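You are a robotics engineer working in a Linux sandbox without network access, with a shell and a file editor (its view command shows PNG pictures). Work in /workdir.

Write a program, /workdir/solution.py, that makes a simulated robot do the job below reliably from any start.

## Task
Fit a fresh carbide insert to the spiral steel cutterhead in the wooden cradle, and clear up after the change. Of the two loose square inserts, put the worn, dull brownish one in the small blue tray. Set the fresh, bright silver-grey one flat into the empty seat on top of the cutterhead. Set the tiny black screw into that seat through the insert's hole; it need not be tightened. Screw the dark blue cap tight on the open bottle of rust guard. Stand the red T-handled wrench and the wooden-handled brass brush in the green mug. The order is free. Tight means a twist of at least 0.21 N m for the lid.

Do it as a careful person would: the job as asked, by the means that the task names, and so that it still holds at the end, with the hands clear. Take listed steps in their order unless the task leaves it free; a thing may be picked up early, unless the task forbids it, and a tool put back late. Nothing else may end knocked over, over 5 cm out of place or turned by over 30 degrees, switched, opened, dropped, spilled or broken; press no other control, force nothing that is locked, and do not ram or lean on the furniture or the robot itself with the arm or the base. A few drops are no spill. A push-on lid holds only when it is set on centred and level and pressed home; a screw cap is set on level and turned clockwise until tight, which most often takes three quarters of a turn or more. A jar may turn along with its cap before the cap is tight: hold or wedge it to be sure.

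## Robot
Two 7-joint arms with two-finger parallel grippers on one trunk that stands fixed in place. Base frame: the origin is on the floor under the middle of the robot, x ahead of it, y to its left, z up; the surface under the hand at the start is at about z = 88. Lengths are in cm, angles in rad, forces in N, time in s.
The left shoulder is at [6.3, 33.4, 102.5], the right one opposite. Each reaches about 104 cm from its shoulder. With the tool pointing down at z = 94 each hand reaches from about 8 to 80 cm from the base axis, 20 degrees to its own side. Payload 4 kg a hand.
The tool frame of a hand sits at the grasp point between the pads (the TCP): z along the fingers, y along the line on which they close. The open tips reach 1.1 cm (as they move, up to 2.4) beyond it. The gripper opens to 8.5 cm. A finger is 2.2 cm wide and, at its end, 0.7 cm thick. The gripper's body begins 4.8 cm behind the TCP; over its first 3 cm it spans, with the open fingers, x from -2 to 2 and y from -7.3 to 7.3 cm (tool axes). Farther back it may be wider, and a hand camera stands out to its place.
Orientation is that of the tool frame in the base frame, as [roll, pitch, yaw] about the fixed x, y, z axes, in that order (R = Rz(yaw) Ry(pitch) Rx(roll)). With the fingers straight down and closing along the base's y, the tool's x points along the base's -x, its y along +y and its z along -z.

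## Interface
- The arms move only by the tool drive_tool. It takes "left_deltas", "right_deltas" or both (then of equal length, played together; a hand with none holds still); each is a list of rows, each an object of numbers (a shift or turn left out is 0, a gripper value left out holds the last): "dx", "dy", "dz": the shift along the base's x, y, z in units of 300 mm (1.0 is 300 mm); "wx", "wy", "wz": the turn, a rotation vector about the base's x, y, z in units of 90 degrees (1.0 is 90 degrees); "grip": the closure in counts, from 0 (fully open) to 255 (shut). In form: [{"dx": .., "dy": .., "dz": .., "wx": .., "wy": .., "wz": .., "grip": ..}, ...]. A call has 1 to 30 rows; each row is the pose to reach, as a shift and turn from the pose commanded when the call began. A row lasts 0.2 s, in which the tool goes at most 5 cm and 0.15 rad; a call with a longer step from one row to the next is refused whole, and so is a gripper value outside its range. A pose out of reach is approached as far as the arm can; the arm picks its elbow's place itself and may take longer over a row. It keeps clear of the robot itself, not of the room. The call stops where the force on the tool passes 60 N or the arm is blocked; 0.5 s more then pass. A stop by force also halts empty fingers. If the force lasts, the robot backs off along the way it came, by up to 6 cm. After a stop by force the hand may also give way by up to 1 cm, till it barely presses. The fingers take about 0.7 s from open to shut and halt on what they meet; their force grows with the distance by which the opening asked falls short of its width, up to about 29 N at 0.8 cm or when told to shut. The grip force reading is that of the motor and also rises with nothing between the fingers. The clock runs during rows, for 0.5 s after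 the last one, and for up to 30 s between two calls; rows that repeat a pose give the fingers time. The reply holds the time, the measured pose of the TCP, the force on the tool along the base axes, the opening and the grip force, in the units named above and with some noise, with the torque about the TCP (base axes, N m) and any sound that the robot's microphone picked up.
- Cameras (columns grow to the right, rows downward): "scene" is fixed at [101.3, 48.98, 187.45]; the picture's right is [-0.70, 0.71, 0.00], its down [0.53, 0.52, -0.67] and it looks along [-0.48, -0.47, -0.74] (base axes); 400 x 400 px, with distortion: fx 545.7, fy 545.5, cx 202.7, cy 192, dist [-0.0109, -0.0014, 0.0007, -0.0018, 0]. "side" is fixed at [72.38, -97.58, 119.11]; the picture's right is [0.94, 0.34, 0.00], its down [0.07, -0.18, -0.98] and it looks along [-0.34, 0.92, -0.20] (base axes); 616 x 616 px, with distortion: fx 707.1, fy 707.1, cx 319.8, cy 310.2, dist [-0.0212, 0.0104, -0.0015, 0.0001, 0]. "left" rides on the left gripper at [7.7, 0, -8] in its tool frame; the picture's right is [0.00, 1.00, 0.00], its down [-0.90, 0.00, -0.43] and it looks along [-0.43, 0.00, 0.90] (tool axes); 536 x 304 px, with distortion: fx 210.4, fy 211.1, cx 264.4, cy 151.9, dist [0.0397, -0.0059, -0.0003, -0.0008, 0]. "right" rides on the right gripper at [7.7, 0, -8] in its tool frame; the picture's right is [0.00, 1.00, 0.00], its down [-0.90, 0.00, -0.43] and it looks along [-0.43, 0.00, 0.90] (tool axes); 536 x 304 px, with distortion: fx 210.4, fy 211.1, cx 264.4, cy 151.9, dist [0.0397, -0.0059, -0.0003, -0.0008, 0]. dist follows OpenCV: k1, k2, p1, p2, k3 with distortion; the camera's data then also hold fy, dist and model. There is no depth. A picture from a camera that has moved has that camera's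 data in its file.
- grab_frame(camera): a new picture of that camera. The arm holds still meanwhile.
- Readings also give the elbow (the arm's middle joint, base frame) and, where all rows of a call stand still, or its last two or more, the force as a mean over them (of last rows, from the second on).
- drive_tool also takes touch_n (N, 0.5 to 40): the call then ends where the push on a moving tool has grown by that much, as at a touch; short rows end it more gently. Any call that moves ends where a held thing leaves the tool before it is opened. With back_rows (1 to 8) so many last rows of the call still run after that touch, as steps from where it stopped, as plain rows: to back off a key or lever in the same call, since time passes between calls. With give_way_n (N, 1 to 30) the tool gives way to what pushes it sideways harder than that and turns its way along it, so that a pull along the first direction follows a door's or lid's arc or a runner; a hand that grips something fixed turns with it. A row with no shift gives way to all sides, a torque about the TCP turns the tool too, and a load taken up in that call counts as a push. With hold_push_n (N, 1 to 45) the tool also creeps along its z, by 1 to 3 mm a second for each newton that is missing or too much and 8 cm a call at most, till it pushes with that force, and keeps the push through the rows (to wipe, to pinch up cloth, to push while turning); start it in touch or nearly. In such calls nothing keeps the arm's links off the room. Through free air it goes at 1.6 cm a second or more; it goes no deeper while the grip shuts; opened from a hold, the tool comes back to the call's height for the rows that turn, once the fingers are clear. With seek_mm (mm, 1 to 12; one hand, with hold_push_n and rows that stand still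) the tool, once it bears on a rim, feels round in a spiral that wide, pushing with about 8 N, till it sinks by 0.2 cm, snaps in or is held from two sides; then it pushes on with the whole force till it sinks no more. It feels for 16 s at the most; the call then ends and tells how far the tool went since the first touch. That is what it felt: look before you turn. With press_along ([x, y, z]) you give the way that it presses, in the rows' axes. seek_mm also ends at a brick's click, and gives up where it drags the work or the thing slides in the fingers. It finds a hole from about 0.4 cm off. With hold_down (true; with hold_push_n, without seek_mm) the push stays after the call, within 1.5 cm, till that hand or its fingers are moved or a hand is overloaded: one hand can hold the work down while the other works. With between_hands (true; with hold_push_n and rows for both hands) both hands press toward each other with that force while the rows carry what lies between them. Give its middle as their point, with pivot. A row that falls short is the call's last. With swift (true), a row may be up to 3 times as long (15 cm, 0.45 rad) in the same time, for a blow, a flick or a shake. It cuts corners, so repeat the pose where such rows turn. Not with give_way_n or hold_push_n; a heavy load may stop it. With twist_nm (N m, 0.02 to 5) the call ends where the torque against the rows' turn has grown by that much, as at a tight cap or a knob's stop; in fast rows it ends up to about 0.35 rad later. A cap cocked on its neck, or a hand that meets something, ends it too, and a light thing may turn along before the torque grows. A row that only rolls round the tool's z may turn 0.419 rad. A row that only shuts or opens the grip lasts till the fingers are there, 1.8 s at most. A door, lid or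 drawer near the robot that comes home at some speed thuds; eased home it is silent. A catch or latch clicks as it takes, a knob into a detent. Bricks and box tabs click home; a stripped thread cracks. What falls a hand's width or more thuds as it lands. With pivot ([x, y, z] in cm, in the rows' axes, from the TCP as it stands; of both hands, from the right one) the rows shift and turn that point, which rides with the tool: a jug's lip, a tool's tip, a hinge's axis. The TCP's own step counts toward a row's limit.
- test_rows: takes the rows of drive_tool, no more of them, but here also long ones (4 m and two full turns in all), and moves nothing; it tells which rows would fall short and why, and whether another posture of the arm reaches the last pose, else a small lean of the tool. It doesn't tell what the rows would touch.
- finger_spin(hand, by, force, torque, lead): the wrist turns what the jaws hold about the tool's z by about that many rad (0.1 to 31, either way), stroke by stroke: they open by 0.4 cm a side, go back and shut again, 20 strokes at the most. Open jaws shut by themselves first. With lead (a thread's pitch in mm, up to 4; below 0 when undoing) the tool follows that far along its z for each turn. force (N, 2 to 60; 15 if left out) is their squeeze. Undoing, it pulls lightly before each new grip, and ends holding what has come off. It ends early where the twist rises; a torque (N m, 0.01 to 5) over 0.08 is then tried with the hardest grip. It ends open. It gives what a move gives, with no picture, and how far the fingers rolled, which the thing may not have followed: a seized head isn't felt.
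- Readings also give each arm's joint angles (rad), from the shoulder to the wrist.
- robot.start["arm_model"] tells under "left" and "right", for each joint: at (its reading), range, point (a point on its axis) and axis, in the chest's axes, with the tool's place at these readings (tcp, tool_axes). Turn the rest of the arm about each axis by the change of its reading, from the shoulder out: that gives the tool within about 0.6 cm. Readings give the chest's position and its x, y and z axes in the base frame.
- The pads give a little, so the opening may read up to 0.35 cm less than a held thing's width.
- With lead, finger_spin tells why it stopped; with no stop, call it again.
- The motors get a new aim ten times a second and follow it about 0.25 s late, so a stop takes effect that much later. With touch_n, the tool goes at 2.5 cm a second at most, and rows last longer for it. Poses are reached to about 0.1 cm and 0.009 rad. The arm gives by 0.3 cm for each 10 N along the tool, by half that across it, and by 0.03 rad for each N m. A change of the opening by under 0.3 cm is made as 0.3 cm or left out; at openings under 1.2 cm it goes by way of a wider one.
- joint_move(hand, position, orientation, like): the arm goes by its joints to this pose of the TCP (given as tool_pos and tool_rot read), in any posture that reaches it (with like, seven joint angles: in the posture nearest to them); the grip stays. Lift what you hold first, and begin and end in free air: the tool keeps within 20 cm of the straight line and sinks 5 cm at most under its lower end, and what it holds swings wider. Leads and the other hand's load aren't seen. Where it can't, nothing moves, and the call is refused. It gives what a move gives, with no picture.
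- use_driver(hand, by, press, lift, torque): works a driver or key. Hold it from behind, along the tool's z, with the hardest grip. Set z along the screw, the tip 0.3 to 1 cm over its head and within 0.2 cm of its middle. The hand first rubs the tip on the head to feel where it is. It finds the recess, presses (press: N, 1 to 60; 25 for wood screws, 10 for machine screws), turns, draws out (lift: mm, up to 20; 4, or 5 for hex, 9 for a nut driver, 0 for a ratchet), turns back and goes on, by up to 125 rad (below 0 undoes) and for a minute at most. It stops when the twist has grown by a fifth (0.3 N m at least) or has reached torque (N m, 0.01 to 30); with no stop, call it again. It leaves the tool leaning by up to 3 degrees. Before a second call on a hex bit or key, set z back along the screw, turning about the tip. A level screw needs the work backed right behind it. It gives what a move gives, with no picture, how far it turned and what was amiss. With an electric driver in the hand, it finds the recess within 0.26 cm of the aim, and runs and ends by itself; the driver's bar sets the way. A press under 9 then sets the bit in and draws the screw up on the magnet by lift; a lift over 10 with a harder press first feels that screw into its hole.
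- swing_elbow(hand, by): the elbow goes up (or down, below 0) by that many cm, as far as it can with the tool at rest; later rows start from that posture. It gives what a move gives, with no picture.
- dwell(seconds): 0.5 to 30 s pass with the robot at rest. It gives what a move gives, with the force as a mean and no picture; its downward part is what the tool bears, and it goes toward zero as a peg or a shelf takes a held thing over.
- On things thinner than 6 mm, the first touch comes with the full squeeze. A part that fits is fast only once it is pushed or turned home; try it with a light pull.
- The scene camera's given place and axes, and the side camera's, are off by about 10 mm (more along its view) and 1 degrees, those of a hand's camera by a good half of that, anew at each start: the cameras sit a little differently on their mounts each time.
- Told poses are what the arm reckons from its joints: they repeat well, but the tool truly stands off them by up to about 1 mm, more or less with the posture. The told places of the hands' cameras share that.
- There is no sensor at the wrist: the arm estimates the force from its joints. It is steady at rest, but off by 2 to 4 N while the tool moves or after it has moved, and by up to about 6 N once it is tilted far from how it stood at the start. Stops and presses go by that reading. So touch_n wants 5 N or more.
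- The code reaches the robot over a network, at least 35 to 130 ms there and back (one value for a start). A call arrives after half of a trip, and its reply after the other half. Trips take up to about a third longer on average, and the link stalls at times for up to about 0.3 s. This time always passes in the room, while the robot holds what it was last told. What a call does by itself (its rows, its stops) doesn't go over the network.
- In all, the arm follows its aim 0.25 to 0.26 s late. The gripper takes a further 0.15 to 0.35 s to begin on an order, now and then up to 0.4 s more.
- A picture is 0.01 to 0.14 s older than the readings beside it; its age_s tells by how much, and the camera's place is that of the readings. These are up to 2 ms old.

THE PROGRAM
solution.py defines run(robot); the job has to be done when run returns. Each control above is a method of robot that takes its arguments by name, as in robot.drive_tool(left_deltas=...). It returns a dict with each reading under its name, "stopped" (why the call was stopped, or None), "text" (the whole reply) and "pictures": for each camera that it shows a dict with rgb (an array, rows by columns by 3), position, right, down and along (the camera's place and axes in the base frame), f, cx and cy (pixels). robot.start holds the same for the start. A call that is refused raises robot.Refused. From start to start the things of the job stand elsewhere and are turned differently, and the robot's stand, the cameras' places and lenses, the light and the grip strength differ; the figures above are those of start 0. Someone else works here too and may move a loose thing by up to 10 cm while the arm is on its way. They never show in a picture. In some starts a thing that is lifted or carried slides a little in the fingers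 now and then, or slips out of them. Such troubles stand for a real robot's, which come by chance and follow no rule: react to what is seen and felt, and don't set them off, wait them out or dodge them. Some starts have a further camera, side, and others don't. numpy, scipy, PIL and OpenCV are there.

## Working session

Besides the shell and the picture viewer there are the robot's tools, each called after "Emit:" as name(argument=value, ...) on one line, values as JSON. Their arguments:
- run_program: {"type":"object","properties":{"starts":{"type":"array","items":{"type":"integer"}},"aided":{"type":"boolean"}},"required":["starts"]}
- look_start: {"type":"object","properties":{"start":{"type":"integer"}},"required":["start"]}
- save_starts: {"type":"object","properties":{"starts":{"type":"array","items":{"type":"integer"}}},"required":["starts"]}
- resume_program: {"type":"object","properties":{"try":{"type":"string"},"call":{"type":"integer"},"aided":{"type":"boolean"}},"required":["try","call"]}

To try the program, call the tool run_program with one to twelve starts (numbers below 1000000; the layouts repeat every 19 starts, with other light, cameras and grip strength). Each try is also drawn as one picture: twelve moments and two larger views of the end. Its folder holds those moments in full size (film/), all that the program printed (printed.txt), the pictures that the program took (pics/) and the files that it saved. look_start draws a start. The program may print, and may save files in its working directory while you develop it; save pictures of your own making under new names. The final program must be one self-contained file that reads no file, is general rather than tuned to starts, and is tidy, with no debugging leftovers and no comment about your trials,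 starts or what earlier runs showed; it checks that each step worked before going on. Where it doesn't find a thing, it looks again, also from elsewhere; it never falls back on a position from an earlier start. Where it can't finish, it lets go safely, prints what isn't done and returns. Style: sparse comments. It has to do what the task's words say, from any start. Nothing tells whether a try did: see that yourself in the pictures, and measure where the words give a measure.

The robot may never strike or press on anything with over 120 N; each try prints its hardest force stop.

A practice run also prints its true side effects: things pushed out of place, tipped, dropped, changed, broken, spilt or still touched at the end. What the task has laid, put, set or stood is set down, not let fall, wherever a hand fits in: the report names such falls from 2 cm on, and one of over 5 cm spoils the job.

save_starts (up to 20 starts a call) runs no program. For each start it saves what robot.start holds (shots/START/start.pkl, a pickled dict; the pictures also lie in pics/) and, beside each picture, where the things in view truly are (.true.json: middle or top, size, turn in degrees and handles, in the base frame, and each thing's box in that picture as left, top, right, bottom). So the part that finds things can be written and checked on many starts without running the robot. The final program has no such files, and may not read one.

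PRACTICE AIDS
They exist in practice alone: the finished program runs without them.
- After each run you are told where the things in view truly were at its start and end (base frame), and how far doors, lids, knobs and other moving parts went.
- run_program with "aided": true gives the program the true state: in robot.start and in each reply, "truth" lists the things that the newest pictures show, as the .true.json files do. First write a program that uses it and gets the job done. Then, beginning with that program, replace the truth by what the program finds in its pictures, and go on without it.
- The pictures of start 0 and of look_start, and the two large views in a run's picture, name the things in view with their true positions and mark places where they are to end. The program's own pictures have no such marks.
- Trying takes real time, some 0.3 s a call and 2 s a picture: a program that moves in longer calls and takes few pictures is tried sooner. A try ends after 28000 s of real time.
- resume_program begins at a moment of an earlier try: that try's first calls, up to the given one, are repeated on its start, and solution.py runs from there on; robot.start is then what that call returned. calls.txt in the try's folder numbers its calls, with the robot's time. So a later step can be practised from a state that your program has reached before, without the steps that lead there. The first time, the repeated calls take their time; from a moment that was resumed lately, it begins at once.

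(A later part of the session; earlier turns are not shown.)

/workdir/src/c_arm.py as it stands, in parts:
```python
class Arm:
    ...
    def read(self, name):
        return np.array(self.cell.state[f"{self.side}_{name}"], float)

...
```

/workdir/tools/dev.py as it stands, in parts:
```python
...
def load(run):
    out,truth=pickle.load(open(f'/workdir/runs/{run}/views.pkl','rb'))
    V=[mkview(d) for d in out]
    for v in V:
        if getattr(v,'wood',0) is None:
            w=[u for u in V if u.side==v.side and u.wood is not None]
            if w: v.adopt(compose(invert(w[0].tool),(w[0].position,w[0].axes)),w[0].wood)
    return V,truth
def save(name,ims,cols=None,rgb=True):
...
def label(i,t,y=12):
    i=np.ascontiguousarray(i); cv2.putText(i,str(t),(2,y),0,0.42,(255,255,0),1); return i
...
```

```bash
cd /workdir; cat src/f_cell.py; cat src/x_dev.py | head -160
```

```text
class Cell:
    """The robot and what it knows of the bench."""

    def __init__(self, robot):
        self.robot, self.state = robot, dict(robot.start)
        self.arms = right, left = Arm(self, "right"), Arm(self, "left")
        right.other, left.other = left, right
        self.spots, self.lost, self.stood, self.surveys, self.edge = {}, defaultdict(list), {}, 0, 0.0
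        self.shapes = {"robot": [post(np.array([-6.0, 0, 0]), 4.0, 250),
                                 *(post(arm.chain.shoulder, 6.0, arm.chain.shoulder[2] + 5) for arm in self.arms)]}

    def call(self, name, **arguments):
        try:
            reply = getattr(self.robot, name)(**arguments)
        except self.robot.Refused as refusal:
            raise Trouble(f"{name} was refused: {refusal}") from refusal
        if "time_s" in reply:
            self.state.update(reply)
        return reply

    def note(self, name, spot):
        self.spots[name], self.shapes[name] = spot, shapes_of(name, spot)
        return spot

    def lose(self, name, frame):
        """Forget a thing's place but for where to look for it first."""
        self.spots.pop(name, None)
        self.lost[name].append(moved(RODS[name][:, :3].mean(0), frame) if name in RODS else frame[0])

    def distance(self, points, skip=(), only=None):
        names = [name for name in self.shapes if name not in skip and (only is None or name in only)]
        return np.min([shape(points) for name in names for shape in self.shapes[name]], axis=0)

    def bodies(self, names):
        return [body for name in names for body in bodies_of(name, frame_of(self.spots[name]))]

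    def sweep_bench(self, arm, shift):
        views = []
        arm.other.park()
        for i, (x, y) in enumerate(((36, 48), (60, 38), (36, 26), (62, 16), (36, 4), (60, -4))):
            if i % 3 == 0:
                arm.grip(2.3 if i else WIDE)
            eye = np.array([x, y * arm.sign, BENCH + 33]) + shift
            arm.go(arm.eye_pose(eye, attitude(-arm.sign * PI / 2, 0.44)))
            views.append(arm.look())
        if arm.wood is None:
            arm.calibrate(views)
        return views

    def survey(self, *names):
        """Look over the whole bench, each time from other places."""
        shift = np.array([(0, 0, 0), (-10, 5, 0), (-5, -6, -2)][self.surveys % 3])
        self.surveys += 1
        views = [view for arm in self.arms[::-1] for view in self.sweep_bench(arm, shift)]
        for name in names:
            self.locate(name, views, WHOLE_BENCH, 12)
        return views

    def explore(self):
        """Find the things of the job, and map all else that stands on the bench."""
        views = []
        for _ in range(3):
            missing = [name for name in TOPS if name not in self.spots]
            if missing:
                with suppress(Trouble):
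                    views += self.survey(*missing)
        loose = self.bodies(name for name in self.spots if name != "seat")
        views, fixed = [view.without(loose) for view in views], self.shapes.get("seat", self.shapes["robot"])
        self.edge = near_edge(views)
        self.shapes["clutter"] = [carve(views, fixed, self.edge)]

    def locate(self, name, views, window, count, props=(0.0,)):
        """Note where the views show a thing in this window of the bench; None if they do not."""
        others = [other for other in self.spots if other != name]
        if name in SPECKS:
            views = [view.without(self.bodies(other for other in others if other not in SPECKS)) for view in views]
        found = [(merit / 2 ** sum(apart(spot.p, place) < 1.5 for place in self.lost[name]), spot)
                 for merit, spot in sightings(name, views, window, count, props)
                 if self.distance(spot.p - UP * 0.1, only=("robot", *others)) > 0]
        if not found:
            return None
        spot = best(found)[1]
        return self.note(name, spot._replace(yaw=handle_yaw(views, spot)) if name == "mug" else spot)

    def glance(self, arm):
        """A view with what the hands hold and what stands in the mug screened off."""
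        held = [bodies_of(each.held.name, compose(each.pose, each.grasp), 0.1)
                for each in self.arms if each.held]
        return arm.look().without(sum(held + [bodies_of(name, frame, 0.4) for name, frame in self.stood.items()], []))

    def sight(self, name, arm):
        """See from where the arm stands whether a thing is still in its place or near it."""
        views, known = [self.glance(arm)], self.find(name)
        if name == "screw":
            options = [(screw_fit(views, [known]), 0.72)]
        elif name in SPECKS:
            options = [(recognise(views, known.p, [name])[1], LEAST_SHARE[name]), (fitted(name, views, known), 0.8)]
        elif name in RODS:
            options = [(slid_fit(name, views, known), 0.42 if known.score < 0.8 else LEAST_SHARE[name])]
        else:
            options = [(fitted(name, views, known), LEAST_SHARE[name])]
        for spot, least in options:
            if spot.score > least and (apart(spot.p, known.p) < 1.2 or name in RODS and spot.score > 0.85):
                return self.note(name, spot)
        spot = None if name in RODS else self.locate(name, views, (known.p[:2], (12, 12)), 4)
        if spot is None:
            self.lose(name, frame_of(known))
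        return spot

    def look_at(self, point, far, arm=None, unlike=(), ways=()):
        """Aim a camera at point from this far, unlike some views or along one of some ways; returns its arm."""
        options, own = [], [name for name in self.shapes if self.distance(point, only=(name,)) < 0.3]
        for each in [arm] if arm else [each for each in self.arms if not each.held]:
            here = each.pose
            for yaw, lean in product(around(12), (-0.4, 0.15, 0.45, 0.8, 1.15)):
                R = attitude(yaw, lean)
                gaze = R @ each.mount[1] @ unit([0, -0.15, 1])
                pose = each.eye_pose(point - gaze * far, R)
                cost = norm(pose[0] - here[0]) / 150 + norm(turn_vector(R @ here[1].T)) / 12
                cost += min((0.7 - gaze @ way for way in ways), default=0.2 * abs(lean - 0.3))
                cost += 0.8 * (1 - each.outlook(pose, point, own))
                cost += sum(max(0.0, 0.6 - norm(unit(point - view.position) - gaze)) for view in unlike)
                ease = each.ease([pose], each.opening, each.load, want=4.0, company=bool(each.other.held))
                options.append((min(ease, 1.0) - cost, each, pose))
        options = ranked(option for option in options if option[0] > -1.5)[:8]
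        if not options:
            raise Trouble("no way to look there")
        arm = options[0][1]
        arm.other.make_way()
        poses = [pose for _, each, pose in options if each is arm]
        arm.go(next((pose for pose in poses if arm.can_go(pose)), poses[0]))
        return arm

    def search_round(self, name):
        half, props = (24, (0.0, 1.2, 3.0, 5.5)) if name in RODS else (16, (0.0,))
        views, place = [], at_height(self.lost[name][-1], BENCH + TOPS[name] / 2)
        for far in (30, 26, 34):
            views.append(self.glance(self.look_at(place, far + TOPS[name] / 2, unlike=views)))
            if len(views) > 1 + (name in RODS) and self.locate(name, views, (place[:2], (half, half)), 5, props):
                return

    def find(self, name):
        """Where a thing is; a lost one is sought round its last place first, unless that keeps misleading."""
        searches = [] if any(arm.held for arm in self.arms) else [self.survey] * 2
        if self.lost[name]:
            searches.insert(0 if len(self.lost[name]) % 3 else 1, self.search_round)
        for search in searches:
            if name not in self.spots:
                with suppress(Trouble):
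                    search(name)
        if name not in self.spots:
            raise Trouble(f"the {name} is nowhere to be seen")
        return self.spots[name]

    def inspect_screw(self):
        """See from three sides where the screw is and how it rests."""
        for first in around(12)[:4]:
            known, arm, views = self.find("screw"), None, []
            for way in heading(first + PI / 2 + around(3)):
                arm = self.look_at(known.p, 17, arm, views, [1.5 * way])
                views.append(self.glance(arm).without(self.bodies(name for name in self.spots if name not in SPECKS)))
            rests = [(ON_FOOT, 0.0), (ON_HEAD, 0.0), *product([ON_SIDE], around(48))]
            spot = screw_fit(views, [Spot(at_height(known.p, BENCH + high), yaw, pitch=pitch)
                                     for (high, pitch), yaw in rests])
            if spot.score > 0.72:
                return self.note("screw", spot)
            self.lose("screw", frame_of(known))
        raise Trouble("the screw cannot be made out")

    def measure_load(self, arm, views=()):
        """See where the held thing sits in the fingers; returns the share of its outline made out."""
        name, frame, views = arm.held.name, compose(arm.pose, arm.grasp), [arm.look(), *views]
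        if name == "screw":
            spot = screw_fit(views, [spot_at(frame)], 0.6)
            frame, share = frame_of(spot), spot.score
        elif name in RODS:
            frame, share = swung_fit(name, views, frame, arm.pose)
        else:
            frame, share = snap(views, looks_of(name)[1], frame, (0.3, 0.02, 0, 0, 0, 0), (5, 3, 2, 1.5))
        if share > (0.5 if name in RODS else 0.7):
            arm.grasp = compose(invert(arm.pose), frame)
        return share

    def check_load(self, arm):
        """The loss of the held thing is trouble."""
        name = arm.held.name
        felt = arm.opening > 0.25 and (name not in SPECKS or arm.squeeze > 0.6)
        if not (felt or name in SPECKS and arm.opening > 0.86 and self.measure_load(arm) > 0.78):
            self.lose(name, compose(arm.pose, arm.grasp))
            arm.held = None
            raise Trouble(f"the {name} slipped out")

    def confirm(self, name, arm, spot, within):
        """See that a thing rests where it was set; returns its spot."""
        view = arm.look()
        seen = fitted(name, [view], spot)
        if not (screw_seated(view, spot) if name == "screw" else seen.score > 0.45 and apart(seen.p, spot.p) < within):
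            self.lose(name, frame_of(spot))
            raise Trouble(f"the {name} is not where it was set")
        return seen

    def confirm_standing(self, name):
        """See from two sides that a tool stands in the mug, and note the room it takes."""
        mug = self.find("mug")
        views = [each.look() for each in self.arms]
        self.shapes[name] = [post(mug.p, 5.0, BENCH + (12.5 if name == "wrench" else 21))]
        for attempt in range(3):
            if attempt:
                views.append(self.look_at(mug.p, 30, unlike=views).look())
            frame, share = standing(name, views, mug)
            if share > 0.65:
                self.stood[name], self.shapes[name] = frame, [cloud(placed(RODS[name], frame))]
                return
        del self.shapes[name]
        self.lose(name, frame)
        raise Trouble(f"the {name} does not stand in the mug")
# ---- dev overlay: logging and picture collection
import pickle,time,traceback
LOG=open('log.txt','w')
def log(*a):
    print(*[np.round(x,2) if isinstance(x,(float,np.ndarray)) else x for x in a],file=LOG,flush=True)
DEV=dict(n=0,truth={},views=[],tag='start',cell=None)
TN={'worn':'worn carbide insert','fresh':'carbide insert','screw':'insert screw','tray':'insert tray','seat':'top insert seat_top','cap':'lid','bottle':'rust guard bottle','mug':'mug','wrench':'star wrench','brush':'brass brush'}
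def note_truth(r):
    new={}
    for t in r.get('truth') or []:
        k=t['name']+('_top' if 'top' in t else '')
        if t['name'] in ('bench dog','bench chisel'): k+='%d,%d'%(round(t['centre'][0]/3),round(t['centre'][1]/3))
        new[k]=t
        o=DEV['truth'].get(k)
        if o and 'centre' in t and norm(np.subtract(o['centre'],t['centre']))>0.25 and (DEV['cell'] is None or TN.get(DEV.get('cur'))!=k):
            log('   !! moved',k,o['centre'],'->',t['centre'],'yaw',o['yaw'],t['yaw'],'tilt',t['tilt'])
    DEV['truth'].update(new); return new
_call=Cell.call
def call(self,name,**a):
    DEV['cell']=self
    try: r=_call(self,name,**a)
    except Trouble as e:
        log('   REFUSED',name,e); raise
    DEV['n']+=1
    DEV['new']=note_truth(r)
    if name=='finger_spin' and not DEV.get('keys'): DEV['keys']=1; log('   keys',[k for k in r if not k.startswith(('left','right'))])
    if 'time_s' in r:
        odd=[l[:200] for l in r['text'].split('\n') if l.strip() and (not l.startswith(('left','right','chest','time_s')) or 'reach' in l)]
        odd=[o.replace("; the commanded pose now lies on the row's line, as far along as the tool got",'').replace('the force on the tool changed by as much as was asked','touch') for o in odd]
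        if odd and name!='grab_frame': log('   #',DEV['n'],name,r['time_s'],odd)
    return r
Cell.call=call
_look=Arm.look
def look(self):
    v=_look(self)
    import inspect
    fr=[f.function for f in inspect.stack()[1:7] if f.function not in('g','<listcomp>','glance')]
    d={k:x for k,x in v.__dict__.items() if k not in('paints','free')}
    d['rgb']=cv2.imencode('.png',v.rgb)[1].tobytes()
    d.update(side=self.side,tag=fr[0]+' '+str(DEV.get('what')),calls=fr,truth=dict(DEV['truth']),seen=list(DEV['new']),n=DEV['n'],held=self.held.name if self.held else None,cur=DEV.get('cur'),grasp=self.grasp,spots={k:tuple(x) for k,x in self.cell.spots.items()},index=len(DEV['views']))
    DEV['views'].append(d)
    return v
Arm.look=look
def st(a,tag):
    log(' ',tag,a.side,'#%d'%DEV['n'],'t',a.cell.state['time_s'],a.pose[0],'F',a.read('ft_force'),'open',a.opening,a.squeeze)
def tell(name):
    t=DEV['truth'].get(TN[name],{}); return {k:t[k] for k in ('centre','yaw','tilt','foot_top_z') if k in t}
def wrap_log(cls,fn,after=None):
    f=getattr(cls,fn)
    def g(self,*a,**k):
        t=time.process_time()
        try: r=f(self,*a,**k)
        except Trouble as e:
            log('  TROUBLE in',fn,e); raise
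        if after: after(self,r,a,time.process_time()-t)
        return r
    setattr(cls,fn,g)
def step_log(fn,nm=None):
    f=getattr(Job,fn)
    def g(self,*a):
        DEV['cur']=nm or a[0]; log('== step',DEV['cur'],'#%d'%DEV['n'],'t',self.state['time_s'])
        r=f(self,*a); log('   result',DEV['cur'],tell(DEV['cur'])); return r
    setattr(Job,fn,g)
step_log('close_bottle','cap');step_log('discard_worn','worn');step_log('seat_insert','fresh');step_log('seat_screw','screw');step_log('stand')
def split_attitude(R):
    axis = np.cross(-UP, R[:, 2])
    swing = unit(axis) * math.atan2(norm(axis), -R[2, 2])
    return swing, bearing((turn(-swing) @ R)[:, 0])
def desc(pose):
    s,y=split_attitude(pose[1]); return f'{np.round(pose[0],1)} yaw {math.degrees(y):.0f} lean {math.degrees(norm(s)):.0f}'
wrap_log(Job,'approach',lambda s,r,a,t:log('  plan',r.name,r.arm.side,float(r.score),r.direct,desc(r.pose),'cpu',t))
wrap_log(Job,'take',lambda s,r,a,t:st(r,'took'))
wrap_log(Job,'relay_spot',lambda s,r,a,t:log('  relay',r.p,math.degrees(r.yaw),'cpu',t))
wrap_log(Job,'steady_bottle',lambda s,r,a,t:(log('  hold',desc(r)),st(a[0],'holding')))
wrap_log(Job,'squeeze_lightly',lambda s,r,a,t:st(a[0],'squeezed'))
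wrap_log(Arm,'feel',lambda s,r,a,t:st(s,f'feel {r}'))
wrap_log(Arm,'raise_elbow',lambda s,r,a,t:DEV['sagged'] and log('  raised elbow',s.side,DEV['sagged'],'->',float(s.chain.sag(s.pose,s.read('elbow'))),s.read('joint angles')))
_re=Arm.raise_elbow
def raise_elbow(self):
    g=float(self.chain.sag(self.pose,self.read('elbow'))); DEV['sagged']=g if g>3 else 0; _re(self)
Arm.raise_elbow=raise_elbow
wrap_log(Arm,'reset',lambda s,r,a,t:log('  reset',s.side,s.read('joint angles')))
_grip=Arm.grip
def grip(self,width,rows=1,**k):
    _grip(self,width,rows,**k)
    if rows==4 and (width<1.7 and DEV.get('cur')!='screw' or width<1.2): log('    squeeze',width,self.opening,self.squeeze,self.pose[0][2])
Arm.grip=grip
_route=Arm.route
def route(self,q,start,goal,*a):
    r=_route(self,q,start,goal,*a)
    if r[0]<0: log('  route merit',self.side,float(r[0]),desc(start),'->',desc(goal))
    return r
Arm.route=route
def true_spot(name,T=None):
    T=T or DEV['truth']
    t=T.get(TN[name])
    if name=='mug' and t is None:
        t=T['mug_top']; return Spot(at_height(t['top'],BENCH+MUG_TALL),math.radians(t['yaw']))
    if t is None: return None
    c=np.array(t.get('centre',t.get('top')),float); y=math.radians(t['yaw'])
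    if name in('worn','fresh'): return Spot(at_height(c,BENCH+INSERT_THICK) if c[2]<88.2 else c+UP*0.12,y)
    if name=='seat': return Spot(at_height(c+[0.04,0,0],BENCH+SEAT_HIGH),y+PI/2)
    if name=='mug':
        return Spot(at_height(c-heading(y)*1.87,BENCH+MUG_TALL),y)
    if name=='wrench': return Spot(at_height(c+heading(y+PI/2)*6,BENCH+0.97),y-PI/2)
    if name=='brush': return Spot(at_height(c+heading(y)*10-heading(y+PI/2)*0.75,BENCH+0.9),y+PI,0,0,PI)
    return Spot(at_height(c,t['foot_top_z'][1]),y)
def err(name,spot):
    try: t=true_spot(name)
    except Exception: t=None
    if spot is None: return 'NONE'+(' true %s'%tell(name) if t else '')
    if name in RODS and t:
        tr=DEV['truth'][TN[name]]; d=moved(np.array([6,0,-0.05] if name=='wrench' else [10,0.75,0]),frame_of(spot))-tr['centre']
        return f"score {spot.score:.2f} at {np.round(spot.p,1)} ypr {np.degrees(spot[1:2]+spot[3:]).round()} err {np.round(d,2)} {math.degrees(wrap(spot.yaw-t.yaw,PI)):.0f} tilt {tr['tilt']} z {tr['foot_top_z']}"+(' BIG' if norm(d)>0.5 else '')
    e=f'score {spot.score:.2f} at {np.round(spot.p[:2],1)} yaw {math.degrees(spot.yaw):.0f}'
    if t: e+=f' err {np.round((spot.p-t.p)[:2],2)} {math.degrees(wrap(spot.yaw-t.yaw,SYMMETRY[name])):.0f}'+(' BIG' if apart(spot.p,t.p)>0.45 else '')
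    return e
def tagged(fn,pick):
    f=getattr(Cell,fn)
    def g(self,*a,**k):
        DEV['what']=pick(a); return f(self,*a,**k)
    setattr(Cell,fn,g)
wrap_log(Cell,'inspect_screw',lambda s,r,a,t:log('  inspect',r.p,'score',r.score,'pitch',r.pitch,'yaw',math.degrees(r.yaw),tell('screw'),'cpu',t))
for fn in ('sight','find','confirm','confirm_standing'): tagged(fn,lambda a:a[0])
tagged('measure_load',lambda a:a[0].held.name)
wrap_log(Cell,'sight',lambda s,r,a,t:log('  sight',a[0],'v%d'%(len(DEV['views'])-1),err(a[0],r)))
wrap_log(Cell,'locate',lambda s,r,a,t:log('  locate',a[0],len(a[1]),err(a[0],r),'cpu',t))
wrap_log(Cell,'confirm'); wrap_log(Cell,'confirm_standing'); wrap_log(Cell,'find')
_snap=snap
def snap(*a):
    r=_snap(*a); DEV['snap']=r; return r
def load_log(s,r,a,t):
    arm=a[0]; n=arm.held.name; tr=DEV['truth'].get(TN[n]); e=''
    if tr and TN[n] in DEV['new']:
        c=arm.pose[1].T@(np.array(tr['centre'])-arm.pose[0]); m=arm.grasp[0]+arm.grasp[1]@({'wrench':[6,0,0],'brush':[10,0.75,0]}.get(n,[0,0,-TOPS[n]/2]))
        e=f"err {np.round(m-c,2)} tilt {tr['tilt']}"
    log('  load',n,'v%d'%(len(DEV['views'])-1),'share',float(r),arm.grasp[0],'pitch',math.degrees(math.asin(arm.grasp[1][2,0])),e,'open',arm.opening,arm.squeeze)
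wrap_log(Cell,'measure_load',load_log)
_confirm=Cell.confirm
def confirm(self,name,arm,spot,within):
    try: return _confirm(self,name,arm,spot,within)
    finally: log('  confirm',name,'v%d'%(len(DEV['views'])-1),'share',DEV['snap'][1],'off',(DEV['snap'][0][0]-spot.p)[:2],*(['seat off',(DEV['snap'][0][0]-self.spots['seat'].p)[:2],tell(name)] if name in('fresh','screw') else []))
Cell.confirm=confirm
_standing=standing
def standing(*a):
    r=_standing(*a); log('  standing',a[0],float(r[1]),'foot',r[0][0]-a[2].p,'lean',math.degrees(math.acos(r[0][1][2,0]))); return r
wrap_log(Arm,'calibrate',lambda s,r,a,t:log('  calibrated',s.side,DEV['snap'][1],'wood',s.wood))
_run=run
def run(robot):
    note_truth(robot.start)
    try: _run(robot)
    except Exception:
        log(traceback.format_exc()); print(traceback.format_exc()[-600:])
    finally:
        log('end #',DEV['n'],'t',DEV['cell'].state['time_s'],'cpu',time.process_time(),'views',len(DEV['views']))
        pickle.dump((DEV['views'],DEV['truth']),open('views.pkl','wb'))
```

```bash
cd /workdir; tail -32 runs/060_start130/log.txt | cut -c1-200; cat src/c_arm.py; cat tools/dev.py
```

```text
  sight mug v111 score 0.97 at [32.6 25.2] yaw 36 err [0.12 0.16] 3
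  load brush v113 share 0.71 [11.31 -0.08 11.3 ] pitch -37.4 err [ 0.28 -0.05  0.23] tilt 91 open 1.2 43.5
   # 418 drive_tool 755.3 ['stopped in row 5 (left hand): touch']
  feel True left #418 t 755.3 [ 32.17  24.89 114.97] F [0.9 0.9 1.7] open 1.2 44.1
  sight mug v114 score 0.96 at [32.6 25.3] yaw 36 err [0.13 0.17] 3
  load brush v116 share 0.77 [11.35 -0.06 11.4 ] pitch -37.55 err [ 0.32 -0.09  0.24] tilt 90 open 1.2 44.1
   # 426 drive_tool 762.5 ['stopped in row 6 (left hand): touch']
  feel True left #426 t 762.5 [ 32.2   24.78 114.98] F [-1.2  0.4  2.1] open 1.2 43.4
  sight mug v117 score 0.97 at [32.6 25.3] yaw 36 err [0.14 0.17] 3
  load brush v119 share 0.78 [11.36 -0.05 11.4 ] pitch -37.49 err [ 0.34 -0.02  0.27] tilt 90 open 1.2 44.2
   # 434 drive_tool 769.7 ['stopped in row 6 (left hand): touch']
  feel True left #434 t 769.7 [ 32.34  24.74 114.97] F [ 0.4 -0.4  2.9] open 1.2 43.4
  sight mug v120 score 0.97 at [32.6 25.3] yaw 36 err [0.15 0.17] 3
  load brush v122 share 0.79 [11.37 -0.04 11.36] pitch -37.34 err [ 0.34 -0.09  0.28] tilt 90 open 1.2 43.7
   # 442 drive_tool 776.8 ['stopped in row 5 (left hand): touch']
  feel True left #442 t 776.8 [ 32.35  24.89 115.  ] F [0.1 0.3 3.2] open 1.2 43.8
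   # 449 drive_tool 797.8 ['stopped in row 13 (left hand): touch']
  feel True left #449 t 797.8 [60.03 12.95 91.08] F [-0.9 -1.4  1.3] open 1.2 43.4
== step brush #451 t 801.1
  sight brush v123 score 0.89 at [60.4 -2.8 88.9] ypr [  92.    0. -180.] err [ 0.04 -0.07  0.  ] 0 tilt 90 z [88.0, 89.8]
  sight brush v124 score 0.89 at [60.3 -2.4 88.9] ypr [  92.    0. -180.] err [0.01 0.36 0.  ] 0 tilt 90 z [88.0, 89.8]
  plan brush left 0.35 True [60.3 10.8 91. ] yaw -84 lean 39 cpu 1.81
  feel False left #457 t 808.7 [60.29 10.8  91.06] F [0.5 0.  0.2] open 2.27 0.0
  took left #460 t 812.8 [60.48 11.72 93.72] F [-0.5 -0.2 -1.1] open 1.2 43.8
  sight mug v125 score 0.96 at [32.5 25.1] yaw 36 err [0.12 0.05] 3
  load brush v127 share 0.68 [ 9.12 -0.04  9.85] pitch -37.37 err [-0.08 -0.12 -0.04] tilt 90 open 1.2 43.8
  feel False left #468 t 833.5 [ 34.26  27.51 104.1 ] F [ 0.   0.1 -0.2] open 1.2 43.6
   # 470 drive_tool 838.8 ['stopped in row 18 (left hand): touch']
  feel True left #470 t 838.8 [ 34.19  27.6  102.02] F [ 1.1 -0.2  0.2] open 1.2 44.3
  standing brush 0.97 foot [ 0.4   0.69 -8.6 ] lean 3.41
   result brush {'centre': [33.1, 25.0, 98.6], 'yaw': 14.0, 'tilt': 84, 'foot_top_z': [88.6, 108.7]}
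end # 477 t 854.4 cpu 74.61 views 130


class Arm:
    """Motion of one arm and its gripper."""

    def __init__(self, cell, side):
        self.cell, self.side, self.sign = cell, side, 1 if side == "left" else -1
        self.chain = Chain(cell.state, side)
        self.held = self.grasp = self.other = self.wood = None
        first = cell.state["pictures"][side]
        axes = Rotation.from_matrix(np.array([first["right"], first["down"], first["along"]], float).T).as_matrix()
        self.mount = compose(invert(self.pose), (np.array(first["position"], float), axes))

    def read(self, name):
        return np.array(self.cell.state[f"{self.side}_{name}"], float)

    @property
    def pose(self):
        return self.read("tool_pos"), Rotation.from_euler("xyz", self.read("tool_rot")).as_matrix()

    @property
    def opening(self):
        return float(self.read("opening"))

    @property
    def squeeze(self):
        return float(self.read("finger_force"))

    @property
    def load(self):
        return placed(RODS[self.held.name], self.grasp) if self.held and self.held.name in RODS else NOTHING

    def look(self):
        return View(self.cell.call("grab_frame", camera=self.side)["pictures"][self.side], self)

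    def calibrate(self, views):
        """Learn the colour of the bench, and the camera's true place from how it sees the open fingers."""
        shades = np.vstack([view.shades()[:190:3, 150:390:3].reshape(-1, 3) for view in views])
        self.wood = np.median(shades[shades[:, 0] > np.median(shades[:, 0]) - 0.15], 0)
        own = copy(views[0])
        alike = [view.rgb.mean(2) for view in views if abs(view.opening - own.opening) < 0.2]
        brightest = np.max(alike, 0).astype(np.float32)
        (own.position, own.axes), own.paints, own.free = self.mount, {"dark": -brightest / 100}, np.ones_like(brightest)
        edges = [("dark", edge) for edge in finger_edges(own.opening)]
        frame, _ = snap([own], edges[:6], (np.zeros(3), np.eye(3)), (1, 1, 1, 0, 0, 0), (24, 20, 16, 10, 6, 4))
        frame, share = snap([own], edges, frame, (3, 3, 3, 0.05, 0.05, 0.05), (3, 2, 1.5, 1.5, 1.5))
        if share > 0.7:
            self.mount = compose(invert(frame), self.mount)
        for view in views:
            view.adopt(self.mount, self.wood)

    def eye_pose(self, eye, R):
        """The tool pose that puts the camera at eye."""
        return np.asarray(eye, float) - R @ self.mount[0], R

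    def play(self, poses, width=None, **options):
        """Drive through poses; returns why the arm stopped, or None."""
        p0, R0 = self.pose
        for first in range(0, len(poses), 30):
            part = poses[first:first + 30]
            rows = [dict(zip(("dx", "dy", "dz", "wx", "wy", "wz"),
                             np.r_[(p - p0) / 30, turn_vector(R @ R0.T) / (PI / 2)].tolist())) for p, R in part]
            if width is not None:
                for row in rows:
                    row["grip"] = float(np.clip(255 * (1 - width / WIDE), 0, 255))
            reply = self.cell.call("drive_tool", **{f"{self.side}_deltas": rows}, **options)
            signs = [sign for sign in ("out of reach", "leant on something") if sign in reply["text"]]
            if "leant on something" in signs:
                self.raise_elbow()
            if reply["stopped"] or signs:
                return reply["stopped"] or signs[0]
            p0, R0 = part[-1]
        return None

    def grip(self, width, rows=1, **options):
        self.play([self.pose] * rows, width, **options)

    def line(self, goal, pace=4.0, **options):
        """Go straight to goal; a stop on the way is trouble."""
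        for _ in range(3):
            stop = self.play(sweep(self.pose, goal, pace) + [goal], **options)
            if not stop:
                return
            if "held thing" not in stop:
                break
            if self.held:
                self.cell.check_load(self)
        raise Trouble(f"{self.side} arm: {stop}")

    def feel(self, shift, pace=0.1, force=6.0):
        """Shift the tool until it touches; returns whether it did."""
        p, R = self.pose
        stop = self.play(sweep((p, R), (p + shift, R), pace), touch_n=force)
        if stop and ("reach" in stop or "leant" in stop):
            raise Trouble(f"{self.side} arm: {stop}")
        return bool(stop)

    def settle(self, goal, within=0.06):
        """Come to goal closely; very short moves are not made, so each correction goes by way of a hop."""
        self.line(goal, 1.0)
        for _ in range(4):
            there = apart(self.pose[0], goal[0]) < within and abs(self.pose[0][2] - goal[0][2]) < 2 * within
            if there or norm(self.read("ft_force")) > 9:
                break
            self.play([raised(goal, 0.3)] * 2 + [goal] * 2)

    def balls(self, poses, elbows, width, load):
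        """For each pose, the balls of the hand, the arm and the load."""
        hand, shares = hand_balls(width), np.linspace(0, 0.8, 5)[:, None]
        limbs = [np.vstack([elbow + (self.chain.wrist(pose) - elbow) * shares,
                            elbow + (self.chain.shoulder - elbow) * shares[1:4]])
                 for pose, elbow in zip(poses, elbows)]
        return np.array([np.vstack([placed(hand, pose), np.c_[limb, np.full(len(limb), 5.0)], placed(load, pose)])
                         for pose, limb in zip(poses, limbs)])

    def body(self, laden=True):
        balls = self.balls([self.pose], [self.read("elbow")], self.opening, self.load if laden else NOTHING)[0]
        shoulder = np.r_[self.chain.shoulder + UP * 5, 8.0]
        return np.vstack([balls[:FINGER_BALLS:2] + [0, 0, 0, 0.5], balls[FINGER_BALLS:], shoulder])

    def room(self, poses, elbows, width, load, skip=(), company=True):
        """For each pose, the least distance to the things on the bench and to the other arm."""
        balls = self.balls(poses, elbows, width, load)
        gaps = self.cell.distance(balls[..., :3], skip) - balls[..., 3]
        bulk = slice(FINGER_BALLS, balls.shape[1] - len(load))
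        gaps[:, bulk] = np.minimum(gaps[:, bulk], 3 * (balls[:, bulk, 2] - balls[:, bulk, 3] - CLUTTER + 1.0))
        if company:
            gaps = np.minimum(gaps, cloud(self.other.body())(balls[..., :3]) - balls[..., 3] - 1.0)
        return gaps.min(1)

    def ease(self, poses, width, load=NOTHING, skip=(), want=1.5, company=False):
        """How well the arm can stand at these poses: 1 with room to spare, below 0 if it cannot."""
        found = [self.chain.posture(pose) for pose in poses]
        if any(posture is None for posture in found):
            return -9.0
        slack = min(self.chain.slack(q) for q, _ in found)
        if slack < 0.05:
            return slack - 5.0
        room = self.room(poses, [elbow for _, elbow in found], width, load, skip, company).min()
        return min((slack - 0.05) / 0.4, room / want, 1.0) + 0.05 * min(slack, 1.0)

    def outlook(self, pose, point, skip):
        """How clear the camera's line of sight to a point is at this pose: 1 with room to spare, 0 if screened."""
        line = point + (compose(pose, self.mount)[0] - point) * np.linspace(0.1, 1, 40)[:, None]
        gap = self.cell.distance(line, skip).min()
        if self.other.held:
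            gap = min(gap, cloud(self.other.body(laden=False))(line).min() / 4)
        return float(ramp(gap, 0.25, 0.9))

    def lifted(self, pose, z):
        """The pose at least as high as z, drawn toward the shoulder as far as the reach asks."""
        p, R = at_height(pose[0], max(z, pose[0][2])), pose[1]
        reach = self.chain.wrist(pose) - self.chain.shoulder
        inward, limit = -unit(at_height(reach, 0)), min(self.chain.upper + self.chain.fore - 2.5, max(norm(reach), 68))
        for _ in range(40):
            if norm(self.chain.wrist((p, R)) - self.chain.shoulder) <= limit + 0.01 or p[2] == pose[0][2]:
                break
            p = p + inward
        return p, R

    def route(self, q, start, goal, pace, skip):
        """The lowest path with room to spare, else the best one; returns its merit, poses and last joint angles.

        The poses end early where the elbow has to be raised again.
        """
        choice = (-99.0, [], q)
        hand = np.vstack([hand_balls(self.opening)[:FINGER_BALLS], self.load])
        ends = self.room([start, goal], [self.chain.shoulder + UP * 40] * 2, self.opening, self.load, skip)
        for z in (BENCH + 8, BENCH + 14, BENCH + 18, BENCH + 23, BENCH + 29, BENCH + 36, BENCH + 43):
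            top, over = self.lifted(start, z), self.lifted(goal, z)
            rise = [pose for a, b in self.stairs(start, top) for pose in sweep(a, b, 0.7 * pace)]
            fall = [pose for b, a in self.stairs(goal, over)[::-1] for pose in sweep(a, b, 0.7 * pace)]
            across = self.chain.glide(top, over, pace) or sweep(top, over, pace)
            path = rise + across + fall
            end, slack, elbows = self.chain.follow(q, path)
            leg, rest = path[:len(elbows)], [self.chain.posture(pose) for pose in path[len(elbows):]]
            if slack < -0.15 or any(found is None for found in rest):
                continue
            elbows += [elbow for _, elbow in rest]
            wanted = np.r_[np.full(len(rise), min(0.8, ends[0] - 0.4)), np.full(len(across), 2.5),
                           np.full(len(fall), min(0.8, ends[1] - 0.4))]
            for pose, end_room in zip((start, goal), ends):
                gone = np.array([norm(p - pose[0]) + 8 * norm(R - pose[1]) for p, R in path])
                wanted = np.minimum(wanted, min(1.0, end_room - 0.4) + 0.15 * gone)
            spare = (self.room(path, elbows, self.opening, self.load, skip) - wanted).min()
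            lowest = min((placed(hand, pose)[:, 2] - hand[:, 3]).min() for pose in across)
            merit = min(spare, 20 * (slack - 0.03), lowest - CLUTTER - 0.3)
            if merit > choice[0]:
                choice = merit, leg, end
            if merit >= 0:
                break
        return choice

    @staticmethod
    def stairs(low, high):
        """Legs from a pose to its lifted one, straight up at first."""
        climb = high[0][2] - low[0][2]
        if climb < 0.01:
            return []
        if apart(low[0], high[0]) < 0.01 or climb < 3:
            return [(low, high)]
        return [(low, raised(low, 2.5)), (raised(low, 2.5), high)]

    def leap(self, pose):
        """Go by the joints into the tidy posture; returns whether the robot agreed."""
        found = self.chain.posture(pose)
        try:
            return found is not None and not self.cell.call(
                "joint_move", hand=self.side, position=pose[0].tolist(), like=found[0].tolist(),
                orientation=Rotation.from_matrix(pose[1]).as_euler("xyz").tolist())["stopped"]
        except Trouble:
            return False

    def tidy(self, q, pose):
        found = self.chain.posture(pose)
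        return found is not None and abs(q[2]) < 0.8 and abs(q[6] - found[0][6]) < 1.6

    def reset(self, pace=4.0):
        """Rise to free air and take the tidy posture there."""
        home = at_height(self.chain.shoulder + heading(self.sign * 0.2) * 38, BENCH + 36), attitude(self.sign * 0.2)
        top = self.lifted(self.pose, BENCH + 34)
        self.play([pose for a, b in self.stairs(self.pose, top) for pose in sweep(a, b, pace)] or [top])
        if not self.leap(home):
            self.play(self.route(self.read("joint angles"), self.pose, home, pace, ())[1] or [self.pose])
            self.leap(home)

    def can_go(self, goal):
        return self.route(self.read("joint angles"), self.pose, goal, 4.0, ())[0] > -0.3

    def raise_elbow(self):
        sag = self.chain.sag(self.pose, self.read("elbow"))
        if sag > 3:
            with suppress(Trouble):
                self.cell.call("swing_elbow", hand=self.side, by=float(sag))

    def go(self, goal, pace=4.0, skip=()):
        """Travel to goal clear of everything known."""
        fresh = False
        for _ in range(8):
            merit, path, q = self.route(self.read("joint angles"), self.pose, goal, pace, skip)
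            untidy = not self.held and not self.other.held and not self.tidy(q, goal)
            if (merit < -0.3 or untidy) and not fresh:
                self.reset(pace)
                fresh = True
                continue
            if merit < -1.0:
                break
            stop = self.play(path + path[-1:])
            self.raise_elbow()
            if not stop and norm(path[-1][0] - goal[0]) + norm(path[-1][1] - goal[1]) < 0.05:
                if norm(self.pose[0] - goal[0]) > 0.3:
                    self.line(goal)
                return
            if stop and "held thing" in stop:
                if self.held:
                    self.cell.check_load(self)
            elif stop and (fresh or "reach" not in stop):
                raise Trouble(f"{self.side} arm: {stop}")
        raise Trouble(f"the {self.side} arm finds no way there")

    def make_way(self):
        if not self.held:
            self.park()

    def park(self):
        goal = at_height(self.chain.shoulder + heading(self.sign * 0.8) * 34, BENCH + 34), attitude(self.sign * 0.8)
        if norm(self.pose[0] - goal[0]) > 2:
            self.go(goal)
import sys,pickle,glob,os,time
import numpy as np,cv2
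np.set_printoptions(precision=3,suppress=True,linewidth=220)
for f in sorted(glob.glob('/workdir/src/[a-w]_*.py')):
    exec(compile(open(f).read(),f,'exec'))
def mkview(d):
    v=View.__new__(View); v.__dict__.update(d)
    if isinstance(v.rgb,bytes): v.rgb=cv2.imdecode(np.frombuffer(v.rgb,np.uint8),1)
    return v
def load(run):
    out,truth=pickle.load(open(f'/workdir/runs/{run}/views.pkl','rb'))
    V=[mkview(d) for d in out]
    for v in V:
        if getattr(v,'wood',0) is None:
            w=[u for u in V if u.side==v.side and u.wood is not None]
            if w: v.adopt(compose(invert(w[0].tool),(w[0].position,w[0].axes)),w[0].wood)
    return V,truth
def save(name,ims,cols=None,rgb=True):
    if not isinstance(ims,list): ims=[ims]
    ims=[np.dstack([i]*3) if i.ndim==2 else i for i in ims]
    ims=[np.clip(i,0,255).astype(np.uint8) for i in ims]
    cols=cols or len(ims)
    H=max(i.shape[0] for i in ims);W=max(i.shape[1] for i in ims)
    ims=[cv2.copyMakeBorder(i,0,H-i.shape[0],0,W-i.shape[1],0) for i in ims]
    while len(ims)%cols: ims.append(np.zeros_like(ims[0]))
    o=np.vstack([np.hstack(ims[i:i+cols]) for i in range(0,len(ims),cols)])
    cv2.imwrite(f'/workdir/view/{name}.png',o[:,:,::-1] if rgb else o)
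def zoom(i,s): return cv2.resize(i,None,fx=s,fy=s,interpolation=cv2.INTER_CUBIC)
def label(i,t,y=12):
    i=np.ascontiguousarray(i); cv2.putText(i,str(t),(2,y),0,0.42,(255,255,0),1); return i
RUNS=['018_start0']+[f'019_start{i}' for i in range(1,7)]+[f'020_start{i}' for i in (5,6,7,8,9,17)]+[f'022_start{i}' for i in (10,11,12)]+[f'025_start{i}' for i in (13,14,15,16,18,23,24,29)]
from scipy.optimize import least_squares
TN={'worn':'worn carbide insert','fresh':'carbide insert','screw':'insert screw','tray':'insert tray','seat':'top insert seat_top','cap':'lid','bottle':'rust guard bottle','mug':'mug','wrench':'star wrench','brush':'brass brush'}
_src=open('/workdir/src/y_truth.py').read(); exec(_src[:_src.index('def digest')])
def wood_of(V):
    px=np.vstack([v.shades()[:190:3,150:390:3].reshape(-1,3) for v in V])
    return np.median(px[px[:,0]>np.median(px[:,0])-0.15],0)
def loadc(run):
    M=pickle.load(open('/workdir/tools/mounts.pkl','rb')); V,T=load(run)
    W={s:wood_of([v for v in V[:12] if v.side==s]) for s in ('left','right')}
    last={}
    for v in V:
        v.adopt(M[run,v.side] if (run,v.side) in M else compose(invert(v.tool),(v.position,v.axes)),W[v.side])
        if not hasattr(v,'screens'): v.screens=hand_screens(v.opening,v.tool)
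    return V,T
def crop(v,p,half=1.6,n=96,img=None):
    a=np.linspace(-half,half,n);X,Y=np.meshgrid(a,a,indexing='ij')
    uv=v.project(np.dstack([p[0]-X,p[1]-Y,0*X+p[2]])).astype(np.float32)
    return cv2.remap(v.rgb if img is None else img,uv[...,0],uv[...,1],cv2.INTER_CUBIC)
def inview(v,p,m=8):
    u=v.project(p); return m<u[0]<536-m and m<u[1]<304-m
class FakeRobot:
    class Refused(Exception): pass
    def __init__(s,n):
        s.start=pickle.load(open(f'/workdir/shots/{n%19}/start.pkl','rb'))
def offline(run,index):
    V,T=load(run); job=Job(FakeRobot(int(run.split('start')[1])))
    for v in V:
        if v.wood is None: v.wood=V[13].wood
    for k,x in V[13].spots.items(): job.note(k,Spot(*x))
    loose=job.bodies(n for n in job.spots if n!='seat')
    job.shapes['clutter']=[carve([v.without(loose) for v in V[:12]],job.shapes.get("seat",job.shapes["robot"]),near_edge(V[:12]))]
    for k in list(job.spots): del job.spots[k],job.shapes[k]
    for k,x in V[index].spots.items(): job.note(k,Spot(*x))
    return job,V
```

```bash
cd /workdir/tools; cat > /tmp/t.py <<'E'
exec(open('/workdir/tools/dev.py').read())
V,T=load('060_start130')
ims=[label(V[i].rgb.copy(),f'{i} {V[i].tag} {V[i].side}') for i in (55,56,57,58,59,60,125,126)]
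save('a',ims,2)
for i in (55,56,57): print(V[i].tool[0], V[i].side)
print(T['star wrench'],T['mug'])
E
python /tmp/t.py; sed -n 205,225p /workdir/runs/060_start130/calls.txt | cut -c1-200
```

```text
[ 40.28  10.75 109.  ] right
[ 40.28  10.75 109.  ] right
[ 32.1   24.89 116.57] left
{'name': 'star wrench', 'centre': [31.7, 25.0, 94.3], 'size': [8.0, 12.0, 2.0], 'yaw': 178.0, 'tilt': 58, 'foot_top_z': [88.6, 99.9]} {'name': 'mug', 'centre': [34.0, 26.1, 92.7], 'size': [11.6, 7.8, 9.5], 'yaw': 33.0, 'tilt': 0, 'foot_top_z': [88.0, 97.5], 'handles': [[38.5, 29.0, 93.5]]}
205 427.9 s drive_tool
206 431.1 s drive_tool
207 431.1 s grab_frame
208 432.7 s drive_tool
209 432.7 s grab_frame
210 434.9 s drive_tool
211 435.9 s drive_tool
212 437.2 s drive_tool
213 439.2 s drive_tool
214 446.2 s drive_tool
215 447.0 s drive_tool
216 453.3 s drive_tool
217 453.3 s grab_frame
218 453.4 s grab_frame
219 453.5 s grab_frame
220 455.6 s drive_tool
221 457.1 s drive_tool
222 458.3 s drive_tool
223 459.4 s drive_tool
224 460.5 s drive_tool
225 460.5 s grab_frame
```

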